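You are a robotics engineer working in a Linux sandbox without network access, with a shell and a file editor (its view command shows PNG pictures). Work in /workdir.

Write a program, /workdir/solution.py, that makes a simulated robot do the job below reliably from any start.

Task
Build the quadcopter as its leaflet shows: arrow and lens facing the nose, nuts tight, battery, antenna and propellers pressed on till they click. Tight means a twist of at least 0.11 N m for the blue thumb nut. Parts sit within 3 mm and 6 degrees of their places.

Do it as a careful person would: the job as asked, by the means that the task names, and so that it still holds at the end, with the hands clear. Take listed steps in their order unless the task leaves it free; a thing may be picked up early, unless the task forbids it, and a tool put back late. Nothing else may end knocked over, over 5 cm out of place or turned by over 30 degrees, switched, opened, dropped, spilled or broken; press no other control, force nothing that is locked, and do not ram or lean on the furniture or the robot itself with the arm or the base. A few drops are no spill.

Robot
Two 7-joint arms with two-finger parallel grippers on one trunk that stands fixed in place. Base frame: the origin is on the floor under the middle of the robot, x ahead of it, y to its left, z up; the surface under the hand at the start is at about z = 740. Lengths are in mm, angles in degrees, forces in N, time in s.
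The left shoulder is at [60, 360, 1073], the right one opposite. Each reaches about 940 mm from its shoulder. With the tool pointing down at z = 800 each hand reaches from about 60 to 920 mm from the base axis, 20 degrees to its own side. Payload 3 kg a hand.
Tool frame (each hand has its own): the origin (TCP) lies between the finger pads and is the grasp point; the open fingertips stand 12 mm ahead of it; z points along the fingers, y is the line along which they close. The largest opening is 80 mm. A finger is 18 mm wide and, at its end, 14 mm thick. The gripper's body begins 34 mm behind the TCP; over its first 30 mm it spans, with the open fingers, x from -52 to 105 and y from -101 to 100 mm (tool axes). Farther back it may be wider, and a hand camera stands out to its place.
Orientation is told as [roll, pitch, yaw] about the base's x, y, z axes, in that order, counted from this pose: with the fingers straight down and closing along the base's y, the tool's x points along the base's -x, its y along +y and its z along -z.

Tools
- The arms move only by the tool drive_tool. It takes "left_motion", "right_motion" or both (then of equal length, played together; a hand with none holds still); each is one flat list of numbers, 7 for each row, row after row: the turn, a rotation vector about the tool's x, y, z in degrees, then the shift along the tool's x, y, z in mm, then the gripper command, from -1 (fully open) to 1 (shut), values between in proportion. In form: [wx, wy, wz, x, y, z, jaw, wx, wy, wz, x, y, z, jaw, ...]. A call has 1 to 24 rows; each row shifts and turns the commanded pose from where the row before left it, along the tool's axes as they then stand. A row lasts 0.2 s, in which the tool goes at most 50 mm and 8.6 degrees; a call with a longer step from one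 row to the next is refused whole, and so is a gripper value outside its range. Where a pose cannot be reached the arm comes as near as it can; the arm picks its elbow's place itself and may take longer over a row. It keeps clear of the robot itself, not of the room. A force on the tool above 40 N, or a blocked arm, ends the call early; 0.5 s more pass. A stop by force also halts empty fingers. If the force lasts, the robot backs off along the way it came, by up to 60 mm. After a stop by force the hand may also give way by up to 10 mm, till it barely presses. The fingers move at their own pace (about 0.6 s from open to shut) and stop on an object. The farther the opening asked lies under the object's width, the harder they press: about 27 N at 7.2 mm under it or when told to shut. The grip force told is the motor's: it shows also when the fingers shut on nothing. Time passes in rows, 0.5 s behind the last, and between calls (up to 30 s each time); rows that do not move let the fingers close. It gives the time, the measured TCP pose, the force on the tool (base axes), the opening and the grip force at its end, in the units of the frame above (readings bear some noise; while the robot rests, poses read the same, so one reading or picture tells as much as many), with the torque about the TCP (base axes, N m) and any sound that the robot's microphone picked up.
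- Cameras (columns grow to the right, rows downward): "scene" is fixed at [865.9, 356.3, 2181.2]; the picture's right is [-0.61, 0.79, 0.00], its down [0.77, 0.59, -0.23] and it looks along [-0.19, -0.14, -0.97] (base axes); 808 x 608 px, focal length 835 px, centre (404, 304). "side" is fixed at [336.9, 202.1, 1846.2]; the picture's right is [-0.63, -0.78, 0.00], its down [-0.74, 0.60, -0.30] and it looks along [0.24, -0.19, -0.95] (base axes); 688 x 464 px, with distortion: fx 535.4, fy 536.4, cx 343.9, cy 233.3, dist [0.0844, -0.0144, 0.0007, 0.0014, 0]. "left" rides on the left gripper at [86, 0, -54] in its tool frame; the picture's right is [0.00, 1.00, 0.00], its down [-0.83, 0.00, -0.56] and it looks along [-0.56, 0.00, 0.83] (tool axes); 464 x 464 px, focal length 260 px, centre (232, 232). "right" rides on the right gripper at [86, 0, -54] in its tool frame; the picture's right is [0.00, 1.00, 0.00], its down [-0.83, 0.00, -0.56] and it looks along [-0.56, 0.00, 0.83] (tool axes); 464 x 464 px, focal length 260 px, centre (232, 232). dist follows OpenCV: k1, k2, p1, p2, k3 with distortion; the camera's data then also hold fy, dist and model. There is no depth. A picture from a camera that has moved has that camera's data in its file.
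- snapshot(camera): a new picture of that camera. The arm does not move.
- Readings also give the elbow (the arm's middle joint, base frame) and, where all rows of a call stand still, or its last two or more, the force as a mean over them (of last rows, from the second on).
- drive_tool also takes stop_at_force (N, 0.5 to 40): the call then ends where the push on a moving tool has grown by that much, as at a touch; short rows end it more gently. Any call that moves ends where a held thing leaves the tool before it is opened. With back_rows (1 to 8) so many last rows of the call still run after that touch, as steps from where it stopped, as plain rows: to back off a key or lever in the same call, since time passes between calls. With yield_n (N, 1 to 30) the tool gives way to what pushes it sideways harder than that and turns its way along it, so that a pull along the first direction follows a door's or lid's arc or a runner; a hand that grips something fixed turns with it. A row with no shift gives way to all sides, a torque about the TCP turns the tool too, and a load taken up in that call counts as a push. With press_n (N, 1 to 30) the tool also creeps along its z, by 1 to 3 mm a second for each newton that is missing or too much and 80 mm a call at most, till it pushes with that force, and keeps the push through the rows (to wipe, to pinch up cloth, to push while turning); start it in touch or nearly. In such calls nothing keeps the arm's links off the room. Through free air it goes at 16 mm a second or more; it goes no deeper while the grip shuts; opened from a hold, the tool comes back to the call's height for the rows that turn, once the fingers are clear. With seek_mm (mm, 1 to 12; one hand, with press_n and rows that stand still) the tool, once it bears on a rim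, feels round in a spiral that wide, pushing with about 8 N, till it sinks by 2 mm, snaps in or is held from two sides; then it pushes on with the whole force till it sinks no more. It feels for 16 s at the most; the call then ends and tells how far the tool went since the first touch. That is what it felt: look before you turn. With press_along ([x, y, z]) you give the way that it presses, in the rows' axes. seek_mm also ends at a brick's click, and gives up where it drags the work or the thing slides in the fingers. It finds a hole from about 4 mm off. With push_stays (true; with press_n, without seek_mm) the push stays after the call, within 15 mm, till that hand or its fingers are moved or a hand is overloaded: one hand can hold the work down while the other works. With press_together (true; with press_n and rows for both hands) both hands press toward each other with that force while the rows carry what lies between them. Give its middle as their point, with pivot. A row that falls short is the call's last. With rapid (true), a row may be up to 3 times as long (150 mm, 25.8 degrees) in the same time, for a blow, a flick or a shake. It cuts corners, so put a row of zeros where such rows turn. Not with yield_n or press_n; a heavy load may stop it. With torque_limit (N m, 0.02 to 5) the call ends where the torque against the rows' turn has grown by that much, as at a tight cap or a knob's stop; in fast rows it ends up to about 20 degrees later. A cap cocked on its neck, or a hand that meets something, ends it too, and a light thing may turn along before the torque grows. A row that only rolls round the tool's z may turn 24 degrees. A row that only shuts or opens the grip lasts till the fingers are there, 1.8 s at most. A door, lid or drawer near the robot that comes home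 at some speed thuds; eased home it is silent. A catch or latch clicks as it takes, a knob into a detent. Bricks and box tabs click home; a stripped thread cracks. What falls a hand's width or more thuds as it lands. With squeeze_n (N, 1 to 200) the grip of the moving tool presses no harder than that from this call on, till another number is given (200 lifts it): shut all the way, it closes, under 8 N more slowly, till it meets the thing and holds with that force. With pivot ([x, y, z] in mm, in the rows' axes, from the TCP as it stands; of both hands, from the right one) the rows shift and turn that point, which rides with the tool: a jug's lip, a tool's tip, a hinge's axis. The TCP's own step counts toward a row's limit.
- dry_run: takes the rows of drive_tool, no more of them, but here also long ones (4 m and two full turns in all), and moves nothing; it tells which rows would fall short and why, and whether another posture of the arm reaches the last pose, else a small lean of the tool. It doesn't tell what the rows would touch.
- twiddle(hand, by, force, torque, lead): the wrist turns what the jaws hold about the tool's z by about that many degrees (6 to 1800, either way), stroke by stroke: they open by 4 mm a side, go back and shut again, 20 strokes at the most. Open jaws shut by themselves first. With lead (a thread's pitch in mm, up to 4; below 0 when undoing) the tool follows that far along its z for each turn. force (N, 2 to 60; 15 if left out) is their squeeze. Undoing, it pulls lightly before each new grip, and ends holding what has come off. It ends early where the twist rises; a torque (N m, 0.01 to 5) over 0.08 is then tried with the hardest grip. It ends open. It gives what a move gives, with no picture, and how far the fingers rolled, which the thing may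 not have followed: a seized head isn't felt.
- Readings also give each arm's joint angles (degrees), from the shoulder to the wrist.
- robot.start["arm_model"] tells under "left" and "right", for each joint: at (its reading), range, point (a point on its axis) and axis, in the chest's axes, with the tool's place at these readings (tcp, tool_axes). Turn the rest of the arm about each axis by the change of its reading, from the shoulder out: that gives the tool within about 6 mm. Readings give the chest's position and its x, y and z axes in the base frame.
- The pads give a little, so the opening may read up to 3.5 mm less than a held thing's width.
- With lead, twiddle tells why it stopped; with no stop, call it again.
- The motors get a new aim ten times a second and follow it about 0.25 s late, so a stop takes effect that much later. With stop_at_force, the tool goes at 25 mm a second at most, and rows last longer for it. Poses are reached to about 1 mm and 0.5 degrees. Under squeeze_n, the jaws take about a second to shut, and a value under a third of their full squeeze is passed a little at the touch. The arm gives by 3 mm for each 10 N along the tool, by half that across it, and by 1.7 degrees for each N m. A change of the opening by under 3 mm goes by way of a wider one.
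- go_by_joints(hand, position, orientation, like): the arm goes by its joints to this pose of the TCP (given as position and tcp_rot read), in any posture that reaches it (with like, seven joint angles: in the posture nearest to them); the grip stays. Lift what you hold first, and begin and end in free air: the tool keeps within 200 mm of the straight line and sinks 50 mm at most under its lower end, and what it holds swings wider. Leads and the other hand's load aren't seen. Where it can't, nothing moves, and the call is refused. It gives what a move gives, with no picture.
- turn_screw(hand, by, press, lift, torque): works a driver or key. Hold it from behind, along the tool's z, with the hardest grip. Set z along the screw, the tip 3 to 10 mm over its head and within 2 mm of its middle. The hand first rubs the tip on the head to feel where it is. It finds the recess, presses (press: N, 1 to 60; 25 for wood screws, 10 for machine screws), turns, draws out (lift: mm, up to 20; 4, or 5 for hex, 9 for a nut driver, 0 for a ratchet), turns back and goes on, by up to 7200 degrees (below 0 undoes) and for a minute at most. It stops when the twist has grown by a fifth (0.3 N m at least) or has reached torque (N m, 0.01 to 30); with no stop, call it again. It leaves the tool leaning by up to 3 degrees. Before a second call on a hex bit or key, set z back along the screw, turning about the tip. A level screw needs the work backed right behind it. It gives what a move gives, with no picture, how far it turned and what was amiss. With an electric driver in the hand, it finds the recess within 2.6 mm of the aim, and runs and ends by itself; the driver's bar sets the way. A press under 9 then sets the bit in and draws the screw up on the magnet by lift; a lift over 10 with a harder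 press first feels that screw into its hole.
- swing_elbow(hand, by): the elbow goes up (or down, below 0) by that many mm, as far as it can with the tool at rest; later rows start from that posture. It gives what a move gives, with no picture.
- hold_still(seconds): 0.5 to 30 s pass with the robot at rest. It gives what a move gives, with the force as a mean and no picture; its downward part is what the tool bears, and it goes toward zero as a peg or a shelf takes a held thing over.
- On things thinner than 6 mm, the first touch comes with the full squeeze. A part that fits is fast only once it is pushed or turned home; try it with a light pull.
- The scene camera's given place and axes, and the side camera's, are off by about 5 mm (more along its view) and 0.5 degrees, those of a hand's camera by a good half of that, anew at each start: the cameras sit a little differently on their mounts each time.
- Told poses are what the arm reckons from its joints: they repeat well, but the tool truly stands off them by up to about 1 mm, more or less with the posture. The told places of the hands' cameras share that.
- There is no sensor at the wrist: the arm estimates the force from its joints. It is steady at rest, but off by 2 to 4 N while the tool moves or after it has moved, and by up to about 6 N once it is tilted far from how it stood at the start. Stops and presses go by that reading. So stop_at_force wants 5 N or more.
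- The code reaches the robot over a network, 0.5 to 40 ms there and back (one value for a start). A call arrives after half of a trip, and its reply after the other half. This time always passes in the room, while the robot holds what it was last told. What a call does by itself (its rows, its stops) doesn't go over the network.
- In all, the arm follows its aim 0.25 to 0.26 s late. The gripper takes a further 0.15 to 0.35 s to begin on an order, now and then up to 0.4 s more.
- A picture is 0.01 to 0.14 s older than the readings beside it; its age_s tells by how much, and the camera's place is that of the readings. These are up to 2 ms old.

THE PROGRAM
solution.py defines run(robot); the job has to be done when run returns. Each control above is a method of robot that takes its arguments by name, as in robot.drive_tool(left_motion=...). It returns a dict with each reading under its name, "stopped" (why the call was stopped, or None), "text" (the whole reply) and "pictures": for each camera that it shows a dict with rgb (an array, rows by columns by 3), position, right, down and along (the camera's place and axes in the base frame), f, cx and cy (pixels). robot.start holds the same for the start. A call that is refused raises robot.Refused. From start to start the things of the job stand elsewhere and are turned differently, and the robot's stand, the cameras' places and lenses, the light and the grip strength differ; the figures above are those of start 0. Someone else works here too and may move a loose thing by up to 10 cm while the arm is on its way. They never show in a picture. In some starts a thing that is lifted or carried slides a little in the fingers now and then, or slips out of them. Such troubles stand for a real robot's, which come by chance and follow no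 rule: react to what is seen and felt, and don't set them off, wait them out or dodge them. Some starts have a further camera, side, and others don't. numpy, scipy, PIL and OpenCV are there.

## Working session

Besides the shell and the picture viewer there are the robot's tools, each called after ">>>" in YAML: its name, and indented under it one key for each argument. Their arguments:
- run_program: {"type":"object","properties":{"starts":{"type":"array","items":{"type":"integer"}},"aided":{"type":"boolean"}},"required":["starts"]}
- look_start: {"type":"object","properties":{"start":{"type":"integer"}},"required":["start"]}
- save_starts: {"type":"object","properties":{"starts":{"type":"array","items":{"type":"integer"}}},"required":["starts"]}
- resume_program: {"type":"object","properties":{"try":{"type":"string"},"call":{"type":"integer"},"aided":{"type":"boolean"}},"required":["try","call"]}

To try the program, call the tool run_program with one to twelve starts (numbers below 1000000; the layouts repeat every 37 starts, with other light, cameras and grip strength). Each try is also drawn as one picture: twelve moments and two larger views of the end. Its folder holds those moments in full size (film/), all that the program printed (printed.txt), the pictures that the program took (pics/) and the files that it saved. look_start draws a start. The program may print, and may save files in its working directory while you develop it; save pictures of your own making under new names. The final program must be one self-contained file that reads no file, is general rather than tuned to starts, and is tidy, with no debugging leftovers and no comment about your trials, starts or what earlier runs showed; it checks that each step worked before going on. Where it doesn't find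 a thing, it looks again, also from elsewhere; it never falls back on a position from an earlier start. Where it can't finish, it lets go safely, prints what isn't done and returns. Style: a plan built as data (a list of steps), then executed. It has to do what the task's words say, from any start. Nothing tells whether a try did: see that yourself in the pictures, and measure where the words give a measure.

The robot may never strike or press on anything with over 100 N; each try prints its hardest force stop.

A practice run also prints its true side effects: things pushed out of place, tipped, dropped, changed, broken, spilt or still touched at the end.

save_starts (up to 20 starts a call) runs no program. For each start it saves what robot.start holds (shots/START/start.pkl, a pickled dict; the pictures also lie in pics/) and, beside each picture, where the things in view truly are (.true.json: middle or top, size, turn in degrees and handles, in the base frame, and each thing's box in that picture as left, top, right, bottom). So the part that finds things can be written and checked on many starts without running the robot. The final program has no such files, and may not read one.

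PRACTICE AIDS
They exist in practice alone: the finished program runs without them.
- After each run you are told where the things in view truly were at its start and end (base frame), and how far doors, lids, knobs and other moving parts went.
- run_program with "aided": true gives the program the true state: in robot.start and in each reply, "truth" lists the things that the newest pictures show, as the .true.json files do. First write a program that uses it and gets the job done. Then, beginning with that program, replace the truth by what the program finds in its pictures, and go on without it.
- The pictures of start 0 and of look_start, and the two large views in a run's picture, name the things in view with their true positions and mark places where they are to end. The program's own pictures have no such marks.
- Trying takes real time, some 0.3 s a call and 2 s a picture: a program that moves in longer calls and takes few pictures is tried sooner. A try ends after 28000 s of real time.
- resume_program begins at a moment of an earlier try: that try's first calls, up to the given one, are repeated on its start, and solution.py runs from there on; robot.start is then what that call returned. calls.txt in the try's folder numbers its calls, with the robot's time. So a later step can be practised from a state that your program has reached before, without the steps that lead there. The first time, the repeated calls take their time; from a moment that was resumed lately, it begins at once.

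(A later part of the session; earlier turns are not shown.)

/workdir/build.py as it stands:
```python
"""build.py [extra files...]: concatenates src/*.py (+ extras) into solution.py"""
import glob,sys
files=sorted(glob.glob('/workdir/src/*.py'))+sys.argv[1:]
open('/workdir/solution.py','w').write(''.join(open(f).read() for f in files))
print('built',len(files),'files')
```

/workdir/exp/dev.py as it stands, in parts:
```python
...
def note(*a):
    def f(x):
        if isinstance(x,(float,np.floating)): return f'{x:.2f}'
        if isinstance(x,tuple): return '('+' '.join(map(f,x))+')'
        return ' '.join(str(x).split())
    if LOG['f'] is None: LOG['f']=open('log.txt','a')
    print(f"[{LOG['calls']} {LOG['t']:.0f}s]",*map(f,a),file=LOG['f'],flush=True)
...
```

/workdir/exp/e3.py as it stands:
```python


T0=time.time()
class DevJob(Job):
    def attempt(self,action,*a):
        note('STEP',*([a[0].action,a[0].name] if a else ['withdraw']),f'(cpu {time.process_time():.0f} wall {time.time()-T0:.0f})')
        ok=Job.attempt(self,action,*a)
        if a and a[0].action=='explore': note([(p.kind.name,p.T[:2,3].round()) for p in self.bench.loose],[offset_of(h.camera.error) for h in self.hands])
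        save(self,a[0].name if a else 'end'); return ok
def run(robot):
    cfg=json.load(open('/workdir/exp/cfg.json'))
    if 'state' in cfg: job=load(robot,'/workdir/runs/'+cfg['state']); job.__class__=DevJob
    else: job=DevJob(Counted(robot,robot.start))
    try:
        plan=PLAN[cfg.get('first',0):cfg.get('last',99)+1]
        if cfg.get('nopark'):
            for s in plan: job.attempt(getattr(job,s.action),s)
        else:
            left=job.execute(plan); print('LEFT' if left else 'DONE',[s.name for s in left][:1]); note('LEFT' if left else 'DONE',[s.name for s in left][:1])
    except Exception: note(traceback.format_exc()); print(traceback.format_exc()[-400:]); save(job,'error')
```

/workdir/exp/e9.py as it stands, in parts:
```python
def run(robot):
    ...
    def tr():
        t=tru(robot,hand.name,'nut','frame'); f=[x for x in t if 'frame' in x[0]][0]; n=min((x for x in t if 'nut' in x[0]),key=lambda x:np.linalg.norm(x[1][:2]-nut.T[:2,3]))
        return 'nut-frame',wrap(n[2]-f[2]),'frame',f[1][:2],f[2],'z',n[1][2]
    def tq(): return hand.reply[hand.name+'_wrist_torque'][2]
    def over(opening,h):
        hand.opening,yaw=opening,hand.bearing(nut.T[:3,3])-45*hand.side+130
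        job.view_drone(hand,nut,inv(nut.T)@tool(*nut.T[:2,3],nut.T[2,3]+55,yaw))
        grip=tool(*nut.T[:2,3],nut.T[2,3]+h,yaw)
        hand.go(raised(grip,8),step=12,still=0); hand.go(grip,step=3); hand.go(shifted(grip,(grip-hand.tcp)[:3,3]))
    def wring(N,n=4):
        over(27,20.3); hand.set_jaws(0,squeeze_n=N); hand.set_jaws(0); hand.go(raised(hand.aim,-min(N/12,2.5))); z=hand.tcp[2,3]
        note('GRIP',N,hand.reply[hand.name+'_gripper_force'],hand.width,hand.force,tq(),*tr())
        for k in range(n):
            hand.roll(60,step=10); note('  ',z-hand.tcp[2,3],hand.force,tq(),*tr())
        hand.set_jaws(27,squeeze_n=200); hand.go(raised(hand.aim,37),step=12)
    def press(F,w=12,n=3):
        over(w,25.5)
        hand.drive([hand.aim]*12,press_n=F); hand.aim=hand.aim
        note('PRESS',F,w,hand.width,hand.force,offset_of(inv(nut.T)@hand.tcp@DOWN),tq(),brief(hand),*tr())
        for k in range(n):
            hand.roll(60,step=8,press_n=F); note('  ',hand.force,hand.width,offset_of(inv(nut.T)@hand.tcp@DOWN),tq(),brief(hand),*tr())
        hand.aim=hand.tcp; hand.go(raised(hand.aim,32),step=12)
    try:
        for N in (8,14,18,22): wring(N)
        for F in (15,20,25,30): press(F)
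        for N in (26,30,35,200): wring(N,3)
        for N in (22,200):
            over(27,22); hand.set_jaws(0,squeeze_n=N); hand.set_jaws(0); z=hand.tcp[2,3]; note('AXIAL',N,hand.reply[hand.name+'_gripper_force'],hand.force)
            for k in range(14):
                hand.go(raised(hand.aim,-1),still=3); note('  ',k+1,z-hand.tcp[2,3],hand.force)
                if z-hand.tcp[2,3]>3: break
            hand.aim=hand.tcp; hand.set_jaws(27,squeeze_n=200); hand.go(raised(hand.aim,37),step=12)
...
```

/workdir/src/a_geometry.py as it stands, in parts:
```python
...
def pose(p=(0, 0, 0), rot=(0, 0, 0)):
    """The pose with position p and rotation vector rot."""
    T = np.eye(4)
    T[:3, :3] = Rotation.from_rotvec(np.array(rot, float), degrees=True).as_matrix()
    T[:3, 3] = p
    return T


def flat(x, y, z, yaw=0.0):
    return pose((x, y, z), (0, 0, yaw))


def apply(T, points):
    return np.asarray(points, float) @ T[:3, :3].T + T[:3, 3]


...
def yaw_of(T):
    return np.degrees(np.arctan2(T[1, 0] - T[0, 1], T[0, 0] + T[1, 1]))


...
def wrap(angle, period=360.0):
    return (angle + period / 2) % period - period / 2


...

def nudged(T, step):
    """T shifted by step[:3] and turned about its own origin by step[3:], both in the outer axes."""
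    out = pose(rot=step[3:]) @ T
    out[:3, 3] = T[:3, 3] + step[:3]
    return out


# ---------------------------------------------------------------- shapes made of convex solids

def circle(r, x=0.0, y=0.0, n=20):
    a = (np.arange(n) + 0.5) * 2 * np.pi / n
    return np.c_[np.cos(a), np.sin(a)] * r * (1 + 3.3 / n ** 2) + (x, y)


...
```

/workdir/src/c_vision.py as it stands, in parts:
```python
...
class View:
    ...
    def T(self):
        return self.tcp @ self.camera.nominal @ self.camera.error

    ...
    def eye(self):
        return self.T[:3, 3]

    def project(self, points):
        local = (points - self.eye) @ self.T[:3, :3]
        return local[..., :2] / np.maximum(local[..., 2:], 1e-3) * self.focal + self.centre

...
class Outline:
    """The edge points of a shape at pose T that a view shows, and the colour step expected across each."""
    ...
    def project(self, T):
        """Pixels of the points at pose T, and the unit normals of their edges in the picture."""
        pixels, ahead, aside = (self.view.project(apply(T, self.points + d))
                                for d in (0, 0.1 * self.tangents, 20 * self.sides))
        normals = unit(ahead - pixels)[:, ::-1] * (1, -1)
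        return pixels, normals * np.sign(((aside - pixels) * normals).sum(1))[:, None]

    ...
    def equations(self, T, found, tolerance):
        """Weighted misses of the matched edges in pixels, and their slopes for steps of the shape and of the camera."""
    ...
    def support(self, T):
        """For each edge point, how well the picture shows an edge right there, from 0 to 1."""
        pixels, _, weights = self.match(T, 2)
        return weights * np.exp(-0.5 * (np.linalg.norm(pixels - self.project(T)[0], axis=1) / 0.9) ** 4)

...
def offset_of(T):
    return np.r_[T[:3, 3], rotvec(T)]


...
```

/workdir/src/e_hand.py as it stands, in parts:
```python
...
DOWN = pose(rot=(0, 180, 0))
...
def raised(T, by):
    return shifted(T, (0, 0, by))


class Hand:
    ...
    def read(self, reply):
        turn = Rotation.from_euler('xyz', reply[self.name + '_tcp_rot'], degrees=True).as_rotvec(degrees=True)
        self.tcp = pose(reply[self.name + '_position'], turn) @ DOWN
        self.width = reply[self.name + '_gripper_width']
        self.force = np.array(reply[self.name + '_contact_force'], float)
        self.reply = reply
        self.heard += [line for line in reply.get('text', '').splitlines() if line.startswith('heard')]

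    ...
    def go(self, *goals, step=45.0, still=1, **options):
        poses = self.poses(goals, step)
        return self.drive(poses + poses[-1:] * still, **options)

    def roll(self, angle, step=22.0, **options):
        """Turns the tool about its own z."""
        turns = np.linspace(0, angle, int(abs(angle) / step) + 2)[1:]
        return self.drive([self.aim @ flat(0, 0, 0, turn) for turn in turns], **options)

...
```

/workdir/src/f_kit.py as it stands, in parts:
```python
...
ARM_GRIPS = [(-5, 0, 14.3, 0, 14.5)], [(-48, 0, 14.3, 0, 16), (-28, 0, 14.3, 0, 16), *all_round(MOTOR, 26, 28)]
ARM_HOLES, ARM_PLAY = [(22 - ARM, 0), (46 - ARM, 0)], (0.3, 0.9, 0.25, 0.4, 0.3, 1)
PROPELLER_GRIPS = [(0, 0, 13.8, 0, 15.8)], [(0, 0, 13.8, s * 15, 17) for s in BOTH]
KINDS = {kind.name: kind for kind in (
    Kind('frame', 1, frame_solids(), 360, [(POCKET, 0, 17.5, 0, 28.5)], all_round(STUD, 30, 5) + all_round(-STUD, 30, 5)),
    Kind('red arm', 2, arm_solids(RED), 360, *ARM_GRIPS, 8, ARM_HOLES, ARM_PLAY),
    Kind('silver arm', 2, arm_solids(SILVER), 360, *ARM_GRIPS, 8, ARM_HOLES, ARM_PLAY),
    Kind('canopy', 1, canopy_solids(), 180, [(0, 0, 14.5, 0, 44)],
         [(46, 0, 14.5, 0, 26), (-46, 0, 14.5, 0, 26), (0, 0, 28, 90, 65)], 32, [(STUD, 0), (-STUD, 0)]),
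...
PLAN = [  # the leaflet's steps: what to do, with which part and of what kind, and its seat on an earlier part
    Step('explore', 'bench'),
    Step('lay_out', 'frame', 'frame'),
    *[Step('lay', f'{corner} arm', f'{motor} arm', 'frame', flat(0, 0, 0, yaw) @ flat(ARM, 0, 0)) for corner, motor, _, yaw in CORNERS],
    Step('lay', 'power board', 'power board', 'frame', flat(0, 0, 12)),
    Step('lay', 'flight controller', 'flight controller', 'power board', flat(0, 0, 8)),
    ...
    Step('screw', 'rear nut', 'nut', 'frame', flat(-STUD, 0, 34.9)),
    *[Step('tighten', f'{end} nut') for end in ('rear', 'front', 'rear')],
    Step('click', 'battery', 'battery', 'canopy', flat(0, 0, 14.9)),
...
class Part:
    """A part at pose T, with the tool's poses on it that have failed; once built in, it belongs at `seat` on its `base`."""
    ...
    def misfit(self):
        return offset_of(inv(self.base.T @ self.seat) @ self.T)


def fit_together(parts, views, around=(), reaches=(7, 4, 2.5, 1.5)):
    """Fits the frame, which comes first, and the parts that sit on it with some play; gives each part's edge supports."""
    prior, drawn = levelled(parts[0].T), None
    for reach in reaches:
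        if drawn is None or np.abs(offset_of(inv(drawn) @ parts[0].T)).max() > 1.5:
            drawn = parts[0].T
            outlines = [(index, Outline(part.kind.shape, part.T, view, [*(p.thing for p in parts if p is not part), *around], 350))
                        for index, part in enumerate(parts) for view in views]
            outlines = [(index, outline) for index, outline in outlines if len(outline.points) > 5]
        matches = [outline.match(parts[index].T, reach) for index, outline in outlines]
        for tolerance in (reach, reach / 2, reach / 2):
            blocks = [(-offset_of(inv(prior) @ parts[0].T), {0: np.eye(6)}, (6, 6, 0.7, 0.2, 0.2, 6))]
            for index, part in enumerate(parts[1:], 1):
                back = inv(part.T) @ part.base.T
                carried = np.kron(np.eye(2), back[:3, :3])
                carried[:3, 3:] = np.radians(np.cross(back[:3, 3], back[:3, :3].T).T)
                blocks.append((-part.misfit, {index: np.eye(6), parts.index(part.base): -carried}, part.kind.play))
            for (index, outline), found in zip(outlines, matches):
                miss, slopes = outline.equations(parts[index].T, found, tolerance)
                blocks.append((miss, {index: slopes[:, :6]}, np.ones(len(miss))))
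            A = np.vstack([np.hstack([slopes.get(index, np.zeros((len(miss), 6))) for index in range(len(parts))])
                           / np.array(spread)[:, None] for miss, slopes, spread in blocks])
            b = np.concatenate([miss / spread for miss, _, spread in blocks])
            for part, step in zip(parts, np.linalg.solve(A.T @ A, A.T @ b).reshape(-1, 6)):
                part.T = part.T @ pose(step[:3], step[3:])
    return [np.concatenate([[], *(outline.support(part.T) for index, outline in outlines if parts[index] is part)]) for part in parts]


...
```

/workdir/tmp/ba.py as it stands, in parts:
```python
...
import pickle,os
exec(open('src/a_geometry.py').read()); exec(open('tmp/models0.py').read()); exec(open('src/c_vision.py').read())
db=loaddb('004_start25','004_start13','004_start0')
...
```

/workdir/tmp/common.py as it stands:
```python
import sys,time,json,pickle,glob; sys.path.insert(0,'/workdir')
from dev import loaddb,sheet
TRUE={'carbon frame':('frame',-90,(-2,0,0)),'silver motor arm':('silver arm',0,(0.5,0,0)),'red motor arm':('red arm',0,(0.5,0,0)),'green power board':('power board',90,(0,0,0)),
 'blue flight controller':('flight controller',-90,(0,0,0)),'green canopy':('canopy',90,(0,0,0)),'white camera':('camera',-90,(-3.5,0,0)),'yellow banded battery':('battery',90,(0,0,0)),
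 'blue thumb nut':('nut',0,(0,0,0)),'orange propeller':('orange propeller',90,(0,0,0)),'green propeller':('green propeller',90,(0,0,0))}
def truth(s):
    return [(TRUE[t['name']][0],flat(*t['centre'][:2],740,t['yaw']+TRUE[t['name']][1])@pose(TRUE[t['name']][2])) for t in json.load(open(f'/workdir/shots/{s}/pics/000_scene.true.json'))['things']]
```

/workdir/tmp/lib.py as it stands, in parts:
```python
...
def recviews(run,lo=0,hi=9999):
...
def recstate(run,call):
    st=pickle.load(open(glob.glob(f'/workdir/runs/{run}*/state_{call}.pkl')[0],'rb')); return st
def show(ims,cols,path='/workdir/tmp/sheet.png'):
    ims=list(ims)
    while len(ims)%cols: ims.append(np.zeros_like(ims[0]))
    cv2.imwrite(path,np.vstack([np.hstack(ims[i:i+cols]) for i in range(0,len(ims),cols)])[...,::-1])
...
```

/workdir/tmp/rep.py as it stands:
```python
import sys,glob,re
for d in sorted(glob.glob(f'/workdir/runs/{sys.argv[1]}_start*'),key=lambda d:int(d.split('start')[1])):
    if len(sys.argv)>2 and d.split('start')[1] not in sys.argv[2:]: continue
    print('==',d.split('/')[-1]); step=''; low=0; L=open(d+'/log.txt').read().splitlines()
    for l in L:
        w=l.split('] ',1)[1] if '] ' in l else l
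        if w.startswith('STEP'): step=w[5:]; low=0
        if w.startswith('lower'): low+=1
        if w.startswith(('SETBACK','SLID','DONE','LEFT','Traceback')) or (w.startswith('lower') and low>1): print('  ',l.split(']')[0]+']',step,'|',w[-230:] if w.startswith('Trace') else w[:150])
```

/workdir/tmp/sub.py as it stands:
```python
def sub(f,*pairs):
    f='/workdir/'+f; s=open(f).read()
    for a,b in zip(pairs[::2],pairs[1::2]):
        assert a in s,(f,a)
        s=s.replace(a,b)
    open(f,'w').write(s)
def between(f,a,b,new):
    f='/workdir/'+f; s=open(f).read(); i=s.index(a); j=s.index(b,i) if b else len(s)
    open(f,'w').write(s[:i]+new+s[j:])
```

```bash
cd /workdir; grep -v "\] drone" runs/031_start21/log.txt | cut -c1-260
```

```text
[442 698s] GRIP 8 11.10 18.20 [ 0.5 -0.4 -1.9] 0.08 nut-frame -90.00 frame [337.0, 81.0] -87.00 z 781.00
[444 700s]  0.20 [ 0.2 -0.7 -0.8] 0.04 nut-frame -150.00 frame [337.0, 81.0] -87.00 z 781.00
[446 702s]  0.30 [ 1.4 -1.6 -0.3] -0.15 nut-frame 165.00 frame [338.0, 81.0] -87.00 z 781.00
[448 705s]  0.50 [ 0.6 -0.4 -2.6] 0.08 nut-frame 137.00 frame [338.0, 81.0] -87.00 z 781.00
[450 707s]  0.30 [-0.2 -1.6 -1.4] 0.01 nut-frame 136.00 frame [338.0, 81.0] -87.00 z 781.00
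[462 725s] GRIP 14 11.30 18.20 [-1.5 -2.4 3.4] 0.04 nut-frame 136.00 frame [338.0, 81.0] -87.00 z 781.00
[464 727s]  1.90 [ 1.9 -1.8 -0.9] 0.07 nut-frame 127.00 frame [338.0, 81.0] -87.00 z 781.00
[466 729s]  2.10 [ 0.1 -1.4 -2.9] 0.24 nut-frame 122.00 frame [338.0, 81.0] -87.00 z 781.00
[468 731s]  2.10 [ 0.7 -3.4 -1.5] 0.10 nut-frame 116.00 frame [338.0, 81.0] -87.00 z 781.00
[470 733s]  1.80 [ 0.9 -1.2 -1.2] 0.22 nut-frame 112.00 frame [338.0, 81.0] -87.00 z 781.00
[482 752s] GRIP 18 15.10 17.90 [-0.6 -2.3 3.1] 0.16 nut-frame 112.00 frame [338.0, 81.0] -87.00 z 781.00
[484 753s]  1.50 [ 1.5 -1. -0.6] 0.16 nut-frame 107.00 frame [338.0, 81.0] -87.00 z 781.00
[486 755s]  1.60 [ 1.4 -1.8 -1.7] 0.10 nut-frame 100.00 frame [338.0, 81.0] -87.00 z 781.00
[488 757s]  1.50 [ 0.1 0.1 -0.8] -0.01 nut-frame 97.00 frame [338.0, 81.0] -87.00 z 781.00
[490 759s]  1.30 [1.4 0.2 0.9] 0.12 nut-frame 96.00 frame [338.0, 81.0] -87.00 z 781.00
[502 777s] GRIP 22 20.00 17.90 [-0.5 -3.3 3.9] 0.32 nut-frame 96.00 frame [338.0, 81.0] -87.00 z 781.00
[504 779s]  1.50 [ 1.5 -3.2 -1.4] 0.17 nut-frame 89.00 frame [338.0, 81.0] -87.00 z 781.00
[506 781s]  1.50 [ 1.9 -2. -3.2] 0.19 nut-frame 85.00 frame [338.0, 82.0] -87.00 z 781.00
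[508 783s]  1.30 [-0.3 -2. -2.2] 0.09 nut-frame 82.00 frame [338.0, 82.0] -87.00 z 781.00
[510 785s]  1.40 [ 3.4 -5. 0.1] 0.11 nut-frame 81.00 frame [338.0, 81.0] -87.00 z 781.00
[520 802s] PRESS 15 12 11.80 [-3.8 -6.5 15.3] [ 0.64 -0.25 22.91 0.65 -0.22 -174.63] 0.04 right joints allow a turn about the tool's z of: [330.0, -70.0] nut-frame 81.00 frame [338.0, 82.0] -87.00 z 781.00
[522 804s]  [ 5.4 -4.3 15.7] 12.20 [ 3.34 -3.21 23.03 -0.78 -0.3 125.37] 0.13 right joints allow a turn about the tool's z of: [270.0, -130.0] nut-frame 81.00 frame [338.0, 82.0] -87.00 z 781.00
[524 806s]  [ 6.6 -10.9 16.4] 11.80 [ 1.06 -4.9 22.82 -0.12 -0.16 65.27] 0.36 right joints allow a turn about the tool's z of: [210.0, -190.0] nut-frame 75.00 frame [338.0, 82.0] -87.00 z 781.00
[526 809s]  [ 1.5 -6.2 14.6] 11.40 [ 1.13 -2.5 23.02 0.15 -0.41 5.47] 0.20 right joints allow a turn about the tool's z of: [150.0, -250.0] nut-frame 73.00 frame [338.0, 82.0] -87.00 z 781.00
[534 822s] PRESS 20 12 11.80 [-0.8 -6.6 19.6] [ 0.34 -0.17 22.91 1.18 -0.27 -174.78] 0.04 right joints allow a turn about the tool's z of: [330.0, -70.0] nut-frame 73.00 frame [338.0, 82.0] -87.00 z 781.00
[536 824s]  [ 8.6 -6.2 18.3] 12.20 [ 3.25 -3.63 23.23 -1.12 -0.22 125.41] 0.08 right joints allow a turn about the tool's z of: [270.0, -130.0] nut-frame 71.00 frame [338.0, 82.0] -86.00 z 781.00
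[538 826s]  [ 7.8 -12.8 19.9] 11.80 [ 1.15 -4.54 23.12 -0.23 -0.19 65.51] 0.12 right joints allow a turn about the tool's z of: [210.0, -190.0] nut-frame 58.00 frame [338.0, 83.0] -86.00 z 781.00
[540 828s]  [ 1.4 -7.8 18.9] 11.40 [ 1.79 -1.83 22.82 0.21 -0.46 5.42] 0.19 right joints allow a turn about the tool's z of: [150.0, -250.0] nut-frame 55.00 frame [338.0, 83.0] -86.00 z 781.00
[548 842s] PRESS 25 12 11.80 [ -4.2 -10.4 24.7] [ 0.16 -0.12 22.87 1.01 -0.1 -175.07] 0.10 right joints allow a turn about the tool's z of: [330.0, -70.0] nut-frame 56.00 frame [338.0, 83.0] -86.00 z 781.00
[550 844s]  [ 6.2 -8.6 24.9] 12.50 [ 3.91 -4.15 23.1 -0.61 -0.34 125.03] 0.16 right joints allow a turn about the tool's z of: [270.0, -130.0] nut-frame 55.00 frame [338.0, 83.0] -86.00 z 781.00
[552 846s]  [ 4.5 -16.7 23.1] 12.20 [ 0.77 -6.26 22.98 -0.04 -0.08 65.23] 0.31 right joints allow a turn about the tool's z of: [210.0, -190.0] nut-frame 48.00 frame [338.0, 83.0] -86.00 z 781.00
[554 848s]  [ 0.9 -10.5 24.7] 11.80 [ 0.41 -2.31 23.18 0.32 -0.44 5.03] 0.15 right joints allow a turn about the tool's z of: [150.0, -250.0] nut-frame 45.00 frame [338.0, 84.0] -86.00 z 781.00
[563 862s] PRESS 30 12 11.80 [-4.6 -9.9 29.7] [ 0.57 -0.17 23.28 0.89 0.2 -175.43] 0.06 right joints allow a turn about the tool's z of: [330.0, -70.0] nut-frame 45.00 frame [338.0, 84.0] -86.00 z 781.00
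[565 864s]  [ 6.7 -9.6 29.8] 12.50 [ 4.09 -4.16 23.3 -0.53 -0.14 124.67] 0.42 right joints allow a turn about the tool's z of: [270.0, -130.0] nut-frame 44.00 frame [338.0, 84.0] -86.00 z 781.00
[567 866s]  [ 2.7 -0.9 0.7] 14.80 [ 2.8 -8.35 23.3 0.03 -0.19 87.67] -0.01 right joints allow a turn about the tool's z of: [240.0, -170.0] | stops so far: 1, the hardest at 44 N | stopped in row 7 (right hand): the force on the tool passed its limit at 44 N (
[569 868s]  [ 1. -1.7 -2.4] 15.60 [ -0.56 -11.08 23.28 0.7 0.27 57.47] 0.26 right joints allow a turn about the tool's z of: [210.0, -200.0] | stops so far: 2, the hardest at 45 N | stopped in row 6 (right hand): the force on the tool passed its limit at 45 N 
[579 880s] GRIP 26 23.80 17.90 [ 0. -3.5 3.4] 0.25 nut-frame 39.00 frame [339.0, 85.0] -85.00 z 781.00
[581 882s]  1.80 [ 1.8 -3. -2.3] 0.15 nut-frame 39.00 frame [339.0, 85.0] -85.00 z 781.00
[583 884s]  1.80 [ 1. -0.7 -2.7] 0.26 nut-frame 39.00 frame [339.0, 85.0] -86.00 z 781.00
[585 886s]  1.40 [ 1.3 -2.2 -1.6] 0.14 nut-frame 39.00 frame [339.0, 85.0] -86.00 z 781.00
[596 903s] GRIP 30 24.40 17.90 [ 1.1 -1.8 4.4] 0.13 nut-frame 38.00 frame [339.0, 84.0] -86.00 z 781.00
[598 905s]  1.60 [ 1.9 -3.4 0.6] 0.18 nut-frame 38.00 frame [339.0, 84.0] -86.00 z 781.00
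[600 907s]  1.50 [ 2.5 -2.2 -3.9] 0.04 nut-frame 38.00 frame [339.0, 84.0] -86.00 z 781.00
[602 908s]  1.60 [ 1.8 -2. 0.2] 0.07 nut-frame 37.00 frame [339.0, 84.0] -86.00 z 781.00
[613 925s] GRIP 35 32.60 17.90 [-0.2 -2.4 3.3] 0.11 nut-frame 37.00 frame [339.0, 84.0] -86.00 z 781.00
[615 927s]  1.30 [ 1.8 -1.4 0.1] 0.07 nut-frame 36.00 frame [339.0, 84.0] -86.00 z 781.00
[617 929s]  2.30 [ 0.2 -1.5 -1.3] 0.11 nut-frame 36.00 frame [339.0, 84.0] -86.00 z 781.00
[619 931s]  2.20 [ 1.2 -5.6 1.7] 0.16 nut-frame 36.00 frame [339.0, 84.0] -87.00 z 781.00
[630 947s] GRIP 200 41.50 17.50 [-0.5 -3.5 6. ] 0.17 nut-frame 36.00 frame [339.0, 84.0] -87.00 z 781.00
[632 949s]  1.30 [ 3.2 -3.4 1.8] 0.32 nut-frame 29.00 frame [339.0, 84.0] -87.00 z 781.00
[634 951s]  1.70 [ 0.8 -2.6 -0.3] 0.36 nut-frame 27.00 frame [339.0, 84.0] -87.00 z 781.00
[636 953s]  2.20 [ 2. 1.2 -1.7] 0.23 nut-frame 25.00 frame [340.0, 85.0] -87.00 z 781.00
[645 968s] AXIAL 22 20.50 [ 0.5 -1.1 -1. ]
[646 969s]  1 0.60 [ 2.4 -0.2 -0.2]
[647 971s]  2 1.40 [ 2.4 -1.4 -0.5]
[648 972s]  3 1.80 [ 1.5 -1.3 0.7]
[649 973s]  4 1.80 [ 1.3 -1.9 1.6]
[650 974s]  5 1.90 [ 2.1 -1.6 3.8]
[651 976s]  6 1.90 [ 1.7 -2.3 6.8]
[652 977s]  7 3.20 [ 0.8 -3.1 8.3]
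[660 987s] AXIAL 200 42.30 [ 1.8 -0.2 1.2]
[661 988s]  1 0.10 [ 1.4 -0.1 3.8]
[662 989s]  2 0.10 [ 0.3 -0.7 5.6]
[663 991s]  3 0.10 [ 0.4 -1.9 8.4]
[664 992s]  4 0.10 [-0.5 -1.8 11. ]
[665 993s]  5 0.10 [-1.8 -3.2 12.9]
[666 994s]  6 0.20 [-2.2 -3.8 15.6]
[667 996s]  7 0.20 [-3.1 -4.5 16.9]
[668 997s]  8 0.20 [-3.3 -5.7 19.1]
[669 998s]  9 0.20 [-4. -5.9 22.1]
[670 1000s]  10 0.20 [-4.3 -6.6 24.9]
[671 1001s]  11 0.20 [-4.3 -7.4 27. ]
[672 1002s]  12 0.40 [-5. -8.8 29.4]
[673 1004s]  13 0.40 [ -5.7 -10.1 31.5]
[674 1005s]  14 0.80 [-3.8 -9.5 32.7]
```

```bash
cd /workdir; python - <<'EOF'
s=open('/workdir/exp/e9.py').read()
i=s.index("    def press("); 
s=s[:i]+'''    def press(F,w=12,n=3):
        over(w,25.5)
        for _ in range(8):
            miss=F-hand.force[2]
            if miss<1.5: break
            hand.go(raised(hand.aim,-miss/3.3),step=2)
        note('PRESS',F,w,hand.width,hand.force,offset_of(inv(nut.T)@hand.tcp@DOWN),(hand.aim-hand.tcp)[:3,3],tq(),*tr()); 
        for k in range(n):
            hand.roll(60,step=8); note('  ',hand.force,hand.width,offset_of(inv(nut.T)@hand.tcp@DOWN),tq(),hand.reply['stopped'],*tr())
        hand.go(raised(hand.aim,42),step=6)
    try:
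        for N in (23,23): wring(N)
        for F in (20,25,25,30): press(F)
        for N in (35,200): wring(N,3)
    except Exception: note(traceback.format_exc())
'''
open('/workdir/exp/e9.py','w').write(s)
EOF
python build.py exp/dev.py exp/e9.py
```

```text
built 11 files
```

>>> resume_program:
  try: "030_start21"
  call: 432
  aided: true

```text
start 21: the program ran to its end; ended at 879 s after 145 calls; force stops 2, the hardest at 44 N; side effects: none; picture: runs/032_start21/film.png
truly, at the start (base frame, mm): carbon frame middle [616.0, -69.0, 766.0], turned -90.0 degrees; red motor arm middle [627.0, 66.0, 760.0], turned 105.0 degrees; silver motor arm middle [565.0, 171.0, 760.0], turned 5.0 degrees; red motor arm middle [725.0, 395.0, 760.0], turned -12.0 degrees; silver motor arm middle [756.0, -79.0, 760.0], turned 91.0 degrees; green power board middle [707.0, 109.0, 748.0], turned -2.0 degrees; blue flight controller middle [524.0, 278.0, 744.0], turned 99.0 degrees; white camera middle [808.0, -362.0, 754.0], turned -173.0 degrees; green canopy middle [770.0, 262.0, 750.0], turned -165.0 degrees; orange propeller middle [648.0, -215.0, 745.0], turned 180.0 degrees; green propeller middle [452.0, -48.0, 745.0], turned -46.0 degrees; orange propeller middle [910.0, -319.0, 745.0], turned -90.0 degrees; green propeller middle [429.0, -407.0, 745.0], turned 124.0 degrees; blue thumb nut middle [664.0, -322.0, 746.0], turned 160.0 degrees; blue thumb nut middle [753.0, -303.0, 746.0], turned 44.0 degrees; yellow banded battery middle [582.0, -259.0, 753.0], turned 47.0 degrees
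truly, at the end (base frame, mm): carbon frame middle [343.0, 87.0, 766.0], turned -88.0 degrees; red motor arm middle [290.0, 137.0, 760.0], turned 139.0 degrees; silver motor arm middle [295.0, 32.0, 760.0], turned -132.0 degrees; red motor arm middle [399.0, 36.0, 760.0], turned -44.0 degrees; silver motor arm middle [397.0, 140.0, 760.0], turned 45.0 degrees; green power board middle [345.0, 88.0, 760.0], turned -88.0 degrees; white camera middle [270.0, 85.0, 758.0], turned -88.0 degrees; green canopy middle [345.0, 88.0, 770.0], turned 92.0 degrees; orange propeller middle [648.0, -215.0, 745.0], turned 180.0 degrees; green propeller middle [452.0, -48.0, 745.0], turned -46.0 degrees; orange propeller middle [910.0, -319.0, 745.0], turned -90.0 degrees; green propeller middle [429.0, -407.0, 745.0], turned 124.0 degrees; blue thumb nut middle [301.0, 86.0, 781.0], turned -119.0 degrees; blue thumb nut middle [389.0, 88.0, 781.0], turned -61.0 degrees; yellow banded battery middle [582.0, -259.0, 753.0], turned 47.0 degrees; red tipped antenna middle [701.0, -360.0, 769.0], turned -119.0 degrees
```

```bash
cd /workdir; grep -v "\] drone" runs/032_start21/log.txt | cut -c1-260
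```

```text
[442 698s] GRIP 23 21.00 17.90 [-2. -2. 2.9] 0.17 nut-frame -90.00 frame [338.0, 81.0] -87.00 z 781.00
[444 700s]  0.20 [ 0.6 -3.6 3.2] 0.08 nut-frame -152.00 frame [338.0, 81.0] -86.00 z 781.00
[446 701s]  0.40 [-0.2 -3.3 3.8] 0.08 nut-frame 149.00 frame [338.0, 81.0] -86.00 z 781.00
[448 704s]  1.60 [-0.5 -0.2 1. ] 0.07 nut-frame 112.00 frame [338.0, 81.0] -87.00 z 781.00
[450 706s]  1.80 [-1. -0.4 -2.5] 0.11 nut-frame 84.00 frame [338.0, 81.0] -87.00 z 781.00
[462 724s] GRIP 23 19.50 17.90 [ 0. -4.3 4.5] 0.07 nut-frame 84.00 frame [338.0, 81.0] -87.00 z 781.00
[464 726s]  2.30 [ 2.7 -1.5 -2.9] 0.13 nut-frame 82.00 frame [338.0, 81.0] -87.00 z 781.00
[466 728s]  2.60 [ 2.6 -1.5 -2.3] 0.13 nut-frame 79.00 frame [338.0, 81.0] -87.00 z 781.00
[468 730s]  2.50 [ 3.2 -1.3 -1.3] 0.11 nut-frame 78.00 frame [338.0, 81.0] -87.00 z 781.00
[470 732s]  2.50 [ 0.8 -4.5 -1.8] 0.29 nut-frame 75.00 frame [338.0, 81.0] -87.00 z 781.00
[482 749s] PRESS 20 12 11.80 [-3.7 -7.6 18.6] [ 0.73 -0.24 22.84 0.67 -0.53 -174.64] [-0.6 -0.71 -8.74] -0.01 nut-frame 75.00 frame [338.0, 81.0] -87.00 z 781.00
[484 752s]  [ 7.2 -6.3 18.8] 12.50 [ 3.87 -3.76 23.16 -0.89 0.03 125.36] 0.32 None nut-frame 75.00 frame [338.0, 81.0] -87.00 z 781.00
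[486 754s]  [ 5.5 -14.1 18.8] 12.20 [ 1.36 -5.1 22.86 -0.17 -0.07 65.36] 0.31 None nut-frame 65.00 frame [338.0, 81.0] -87.00 z 781.00
[488 756s]  [ 1.7 -6.2 16.7] 11.40 [ 2.61 -1.88 23.05 -0.04 -0.43 5.56] 0.11 None nut-frame 63.00 frame [338.0, 82.0] -86.00 z 781.00
[499 772s] PRESS 25 12 12.20 [-4.6 -9.4 25.2] [ 1.05 0.49 22.71 0.94 -0.31 -174.9 ] [ -0.22 -1.1 -10.92] 0.26 nut-frame 63.00 frame [338.0, 82.0] -86.00 z 781.00
[501 774s]  [10.8 -8.7 20. ] 12.50 [ 4.55 -4.53 22.93 -0.84 0.01 125. ] 0.09 None nut-frame 62.00 frame [338.0, 82.0] -86.00 z 781.00
[503 776s]  [ 3.6 -19.4 25.8] 12.20 [ 0.92 -6.73 23.02 -0.36 -0.1 65.2 ] 0.60 None nut-frame 53.00 frame [338.0, 82.0] -86.00 z 781.00
[505 778s]  [ 1.7 -1.7 -0.4] 12.20 [ 1.05 -2.98 23.02 0.08 -0.3 37.6 ] -0.03 stopped in row 6 (right hand): the force on the tool passed its limit at 40 N (the readings are from after the stop); the commanded pose is now the measured one nut-frame 49.00 frame 
[515 792s] PRESS 25 12 12.20 [-4.5 -7.3 24. ] [ 1.15 0.67 23.04 0.57 -0.04 -175.24] [ -0.56 -0.85 -11.19] 0.16 nut-frame 49.00 frame [338.0, 83.0] -86.00 z 781.00
[517 794s]  [11.5 -7. 20.4] 12.50 [ 4.98 -4.72 22.97 -0.71 -0.13 124.75] 0.17 None nut-frame 48.00 frame [338.0, 83.0] -86.00 z 781.00
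[519 796s]  [ 6. -15.9 25.6] 12.20 [ 1.31 -5.2 23.05 -0.09 -0.07 64.46] 0.47 None nut-frame 45.00 frame [338.0, 83.0] -86.00 z 781.00
[521 798s]  [ 2. -11.3 23.7] 11.40 [ 2.46 -1.72 23.05 0.18 -0.56 4.86] 0.11 None nut-frame 45.00 frame [338.0, 84.0] -86.00 z 781.00
[532 814s] PRESS 30 12 12.20 [ -2.3 -10.5 30.4] [ 0.48 -0.52 23.11 0.5 0.49 -175.5 ] [ -0.09 -0.63 -14.51] 0.33 nut-frame 45.00 frame [338.0, 84.0] -86.00 z 781.00
[534 816s]  [ 5.9 -8.8 27.1] 12.50 [ 3.9 -3.46 23.12 -0.64 -0.16 124.49] 0.12 None nut-frame 44.00 frame [338.0, 84.0] -85.00 z 781.00
[536 818s]  [ 1.1 0.1 -0.7] 12.20 [ 1.81 -7.44 23.32 0. 0.07 83.59] 0.32 stopped in row 7 (right hand): the force on the tool passed its limit at 44 N (the readings are from after the stop); the commanded pose is now the measured one nut-frame 38.00 frame [338
[538 820s]  [-1.6 0.9 -1.7] 12.50 [ 2.23 -7.15 23.52 0.13 0.03 23.19] -0.02 None nut-frame 40.00 frame [344.0, 86.0] -85.00 z 781.00
[543 834s] search drone True 1 [(0.5, array([347., 85.]))]
[552 847s] GRIP 35 33.20 17.50 [-0.4 -3.1 6. ] -0.05 nut-frame 39.00 frame [344.0, 85.0] -85.00 z 781.00
[554 849s]  1.60 [ 4.3 -2.9 -1.8] 0.23 nut-frame 38.00 frame [344.0, 85.0] -85.00 z 781.00
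[556 851s]  2.70 [ 0.6 -5.5 0. ] 0.17 nut-frame 38.00 frame [345.0, 86.0] -87.00 z 781.00
[558 853s]  2.70 [ 1.6 -2.7 -1.6] 0.38 nut-frame 36.00 frame [343.0, 87.0] -88.00 z 781.00
[569 870s] GRIP 200 41.80 17.50 [ 0.2 -2.9 4.8] 0.21 nut-frame 36.00 frame [343.0, 87.0] -88.00 z 781.00
[571 872s]  1.10 [-0.4 -2.2 -0.1] 0.26 nut-frame 31.00 frame [343.0, 87.0] -88.00 z 781.00
[573 874s]  1.80 [ 2.5 -0.6 -0.4] 0.01 nut-frame 29.00 frame [343.0, 87.0] -88.00 z 781.00
[575 876s]  2.10 [ 2.6 -1. -1.2] 0.15 nut-frame 27.00 frame [343.0, 87.0] -88.00 z 781.00
```

```bash
cd /workdir; cat > tmp/t32.py <<'EOF'
exec(open('/workdir/tmp/lib.py').read())
run='030_start10'; st=recstate(run,627); V=recviews(run,629,631)
B={n:Part(KINDS[k],T) for n,k,T in st['built']}
for s in PLAN:
    if s.base:
        p=B[s.name]; p.base=B[s.base]; p.seat=min((s.seat@t for t in p.kind.twins),key=lambda S:abs(yaw_of(inv(p.base.T@S)@p.T)))
parts=list(B.values()); vs=list(V.values())
for views in ([vs[0]],[vs[1]],vs):
    sup=fit_together(parts,views)
    print([ (n[:12],p.misfit.round(1)) for n,p in B.items() if p.base and np.linalg.norm(p.misfit[:3])>0.9])
ims=[]
for v in vs:
    im=cv2.resize(np.clip(v.image,0,255).astype(np.uint8),None,fx=3,fy=3,interpolation=cv2.INTER_CUBIC)
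    for p in parts[:6]:
        o=Outline(p.kind.shape,p.T,v,[q.thing for q in parts if q is not p],350)
        for px,q in zip(o.project(p.T)[0],o.support(p.T)): cv2.circle(im,tuple(np.round(((px+0.5)*3-0.5)*16).astype(int).tolist()),12,(0,255,0) if q>0.5 else (255,0,255),-1,cv2.LINE_AA,4)
    c=v.project(B['rear left arm'].T[:3,3])*3
    ims.append(cv2.getRectSubPix(im,(640,640),tuple(map(float,c))))
show(ims,2)
EOF
python tmp/t32.py
```

```text
[('front right ', array([-0.1,  0.9, -0. ,  0. ,  0. ,  1.4])), ('front left a', array([-0. ,  1. ,  0.1, -0.1, -0.1,  1.5])), ('rear left ar', array([ 0. ,  1. , -0. , -0.1,  0. ,  1.6])), ('power board', array([ 0.1,  1. , -0.1, -0.2,  0. , -0. ]))]
[('front right ', array([ 0. ,  1. ,  0.1, -0. , -0. ,  1.3])), ('front left a', array([ 0. ,  0.9,  0. , -0.1, -0. ,  1.5])), ('rear left ar', array([-0.1,  3.3, -0. , -0.1, -0. ,  0.1])), ('rear right a', array([-0.2, -1. , -0. ,  0.1, -0. , -1.3]))]
[('front right ', array([ 0. ,  0.9, -0. ,  0.1, -0. ,  1.6])), ('front left a', array([ 0. ,  1. ,  0.1,  0. , -0.1,  1.6])), ('rear left ar', array([-0.1,  3. ,  0.1, -0.2, -0.1, -0.6]))]
```

View /workdir/tmp/sheet.png

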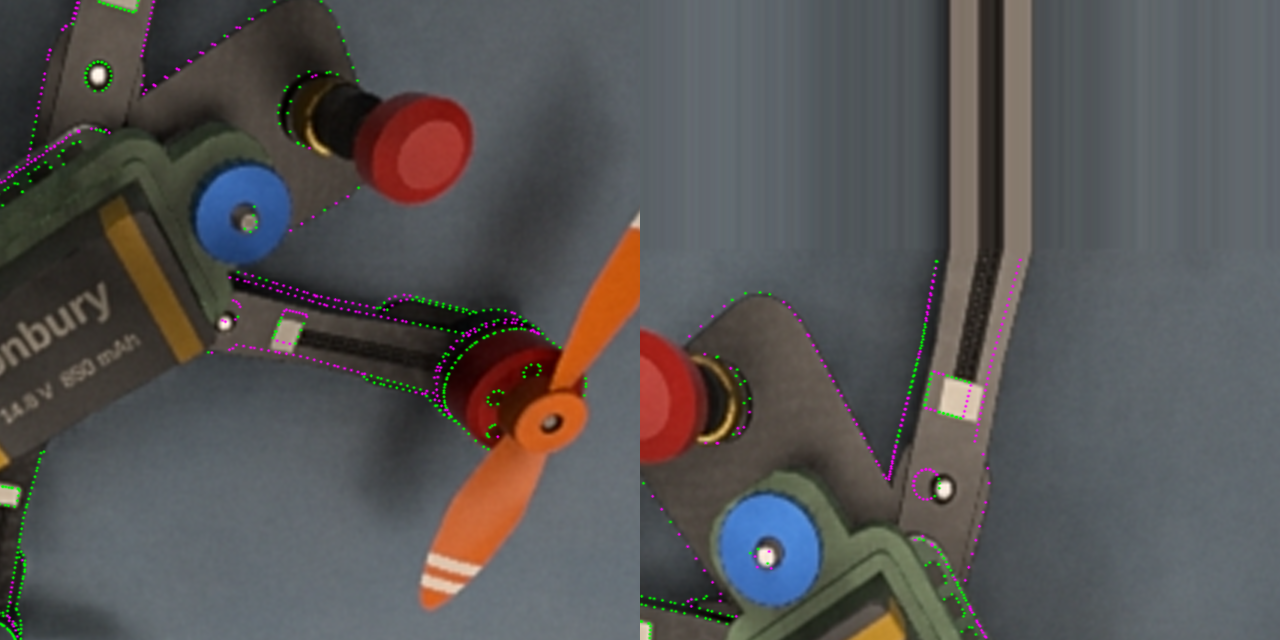

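```bash
cd /workdir && cat > /tmp/ed.py <<'EOF'
exec(open('/workdir/tmp/sub.py').read())
between('src/f_kit.py',"                back = inv(part.T) @ part.base.T\n","            for (index, outline), found in zip(outlines, matches):\n                miss, slopes = outline.equations(parts",
"""                own = adjoint(pose(-part.kind.holes.mean(0)))
                carried = own @ adjoint(inv(part.T) @ part.base.T)
                blocks.append((-own @ part.misfit, {index: own, parts.index(part.base): -carried}, part.kind.play))
""")
between('src/a_geometry.py',"def nudged(T, step):","\n\n# ---------------------------------------------------------------- shapes",
'''def adjoint(T):
    """The matrix that takes a small shift and turn of pose T from its own axes into the outer ones."""
    out = np.kron(np.eye(2), T[:3, :3])
    out[:3, 3:] = np.radians(np.cross(T[:3, 3], T[:3, :3].T).T)
    return out
''')
sub('src/f_kit.py',"(0.3, 0.9, 0.25, 0.4, 0.3, 1)","(0.3, 0.25, 0.2, 0.4, 0.3, 1.3)","for end in ('rear', 'front', 'rear')]","for end in ('rear', 'front') * 2]")
EOF
grep -n "nudged" src/*.py; python /tmp/ed.py; python tmp/t32.py; grep -h "RESULT.*arm" runs/030*/log.txt | cut -c1-120
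```

```text
src/a_geometry.py:57:def nudged(T, step):
[('front right ', array([-0.1,  1. , -0. ,  0.1,  0. ,  1.5])), ('front left a', array([-0.1,  1.1,  0.1, -0. , -0.1,  1.6])), ('rear left ar', array([-0. ,  1.2,  0. , -0. ,  0. ,  1.7])), ('power board', array([ 0.1,  1. , -0.1, -0.2,  0. ,  0. ]))]
[('front right ', array([-0. ,  1. ,  0.1,  0. , -0.1,  1.4])), ('front left a', array([ 0. ,  1.1,  0.1, -0. , -0.1,  1.5])), ('rear left ar', array([-0.1,  3.6,  0. , -0.1, -0. ,  4.7])), ('rear right a', array([-0.2, -1. , -0. ,  0.1,  0. , -1.3]))]
[('front right ', array([ 0. ,  1. , -0. ,  0.1, -0. ,  1.6])), ('front left a', array([ 0. ,  1.2,  0.2,  0. , -0.2,  1.7])), ('rear left ar', array([-0. ,  1.3,  0.2,  0. , -0.2,  2. ]))]
[80 141s] RESULT front right arm [-0.12 -0.37 0.01 -0.05 -0.13 -0.32] 0.73 401
[101 168s] RESULT front left arm [ 0.2 0.27 -0.01 -0.05 0.08 -0. ] 0.70 376
[126 204s] RESULT rear left arm [ 0.05 0.04 0.1 0.04 -0.16 0. ] 0.72 401
[147 235s] RESULT rear right arm [-0.04 0.67 0.04 -0.11 -0.19 0.71] 0.70 401
[95 155s] RESULT front right arm [ 0.14 -0.43 -0.04 0.02 0.09 -0.58] 0.71 382
[115 181s] RESULT front left arm [ 0.33 -0.07 -0.02 0.01 0.09 0.24] 0.67 381
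[137 211s] RESULT rear left arm [ 0.15 -0.06 0.08 0.04 -0.02 0.26] 0.83 415
[177 268s] RESULT rear right arm [ 0.13 -0.31 0.08 -0.02 -0.01 -0.09] 0.71 420
[96 159s] RESULT front right arm [-0.12 -0.24 -0.05 -0.02 -0.07 -0.26] 0.82 412
[116 187s] RESULT front left arm [ 0.07 0.51 -0.01 0. -0.16 0.23] 0.73 423
[138 220s] RESULT rear left arm [ 0.02 0.02 -0.01 0.07 0.1 0.04] 0.79 382
[159 252s] RESULT rear right arm [ 0.18 0.25 0.12 -0.04 -0.12 0.48] 0.75 428
[78 130s] RESULT front right arm [ 0.3 -0.4 -0.13 0. 0.18 -0.1 ] 0.70 370
[101 162s] RESULT front left arm [ 0.05 0.56 0.07 -0.04 -0.2 0.61] 0.72 416
[123 194s] RESULT rear left arm [ 0.13 -0.12 -0.01 0.07 0.04 0.01] 0.71 371
[162 244s] RESULT rear right arm [ 0.06 0.43 0.05 -0.03 -0.1 0.54] 0.68 404
[79 138s] RESULT front right arm [ 0.17 -0.21 -0.03 -0.06 0.1 -0.14] 0.70 381
[102 169s] RESULT front left arm [-0.04 -0.12 0. 0.05 -0.07 0.1 ] 0.75 412
[140 220s] RESULT rear left arm [ 0.19 0.03 0.12 0.11 -0.11 0.02] 0.74 433
[179 274s] RESULT rear right arm [ 0.11 0.27 0.11 -0.05 -0.16 -0.04] 0.67 415
[82 147s] RESULT front right arm [-0.1 -0.46 -0.05 0.03 0.04 -0.25] 0.82 417
[103 174s] RESULT front left arm [ 0.03 -0.11 -0.06 0.02 -0.14 0.22] 0.74 427
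[126 205s] RESULT rear left arm [ 0.12 0.04 -0.05 0.1 0.07 -0.29] 0.64 376
[166 265s] RESULT rear right arm [-0.02 0.25 0.06 -0.01 -0.15 0.34] 0.73 427
```

```bash
cd /workdir && cat >> exp/dev.py <<'EOF'
def verdict(job):
    r=job.hands[0].robot.snapshot(camera='scene'); t=r.get('truth')
    if not t: return
    t=t['things'] if isinstance(t,dict) else t
    f=[x for x in t if 'frame' in x['name']][0]; F=flat(*f['centre'][:2],740,f['yaw']-90)@pose((-2,0,0)); out=[]
    want={'red motor':[(-45,74.5,20,0,360),(135,74.5,20,0,360)],'silver motor':[(45,74.5,20,0,360),(-135,74.5,20,0,360)],'board':[(0,0,20,90,180)],'controller':[(0,0,24,90,360)],'camera':[(0,74.7,18,90,360)],'canopy':[(0,0,30,90,180)],
      'orange prop':[(-45,120,37,0,1),(135,120,37,0,1)],'green prop':[(45,120,37,0,1),(-135,120,37,0,1)],'nut':[(0,44,41,0,1),(180,44,41,0,1)],'battery':[(0,0,48,90,180)],'antenna':[(180,71,40.5,0,1)]}
    for k,places in want.items():
        got=[x for x in t if k in x['name']]
        for a,rad,z,yaw,per in places:
            if not got: out.append(k+':unseen'); continue
            p=apply(F@flat(0,0,0,a),(rad,0,z)); x=min(got,key=lambda x:np.linalg.norm(x['centre']-p)); d=x['centre']-p; e=wrap(x['yaw']-yaw_of(F)-a-yaw,per)
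            if np.linalg.norm(d[:2])>(4.5 if 'prop' in k else 2.6) or abs(d[2])>1.1 or abs(e)>4.1 or x.get('tilt',0)>3: out.append(f'{k}:{d.round(1)} {e:.0f} tilt {x.get("tilt")}')
    note('VERDICT',out); print('VERDICT',out)
EOF
cat > /tmp/ed.py <<'EOF'
exec(open('/workdir/tmp/sub.py').read())
sub('exp/e3.py',"note('LEFT' if left else 'DONE',[s.name for s in left][:1])\n","note('LEFT' if left else 'DONE',[s.name for s in left][:1]); verdict(job)\n")
sub('tmp/rep.py',"('SETBACK','SLID','DONE','LEFT','Traceback')) or","('SETBACK','DONE','LEFT','Traceback','VERDICT')) or w.startswith('SLID') and max(abs(float(x)) for x in re.findall(r'-?[\\d.]+',w))>1.5 or",
"    for l in L:\n","    print('   grip',[l.split()[-1] for l in L if '] loaded' in l][:1],'wrings',sum('] loaded' in l for l in L))\n    for l in L:\n","step=w[5:]","step=w[5:].split('(')[0]")
EOF
python /tmp/ed.py; grep -B12 -A12 "slipped out" runs/028_start16/log.txt | cut -c1-170; python build.py exp/dev.py exp/e3.py
```

```text
built 11 files
```

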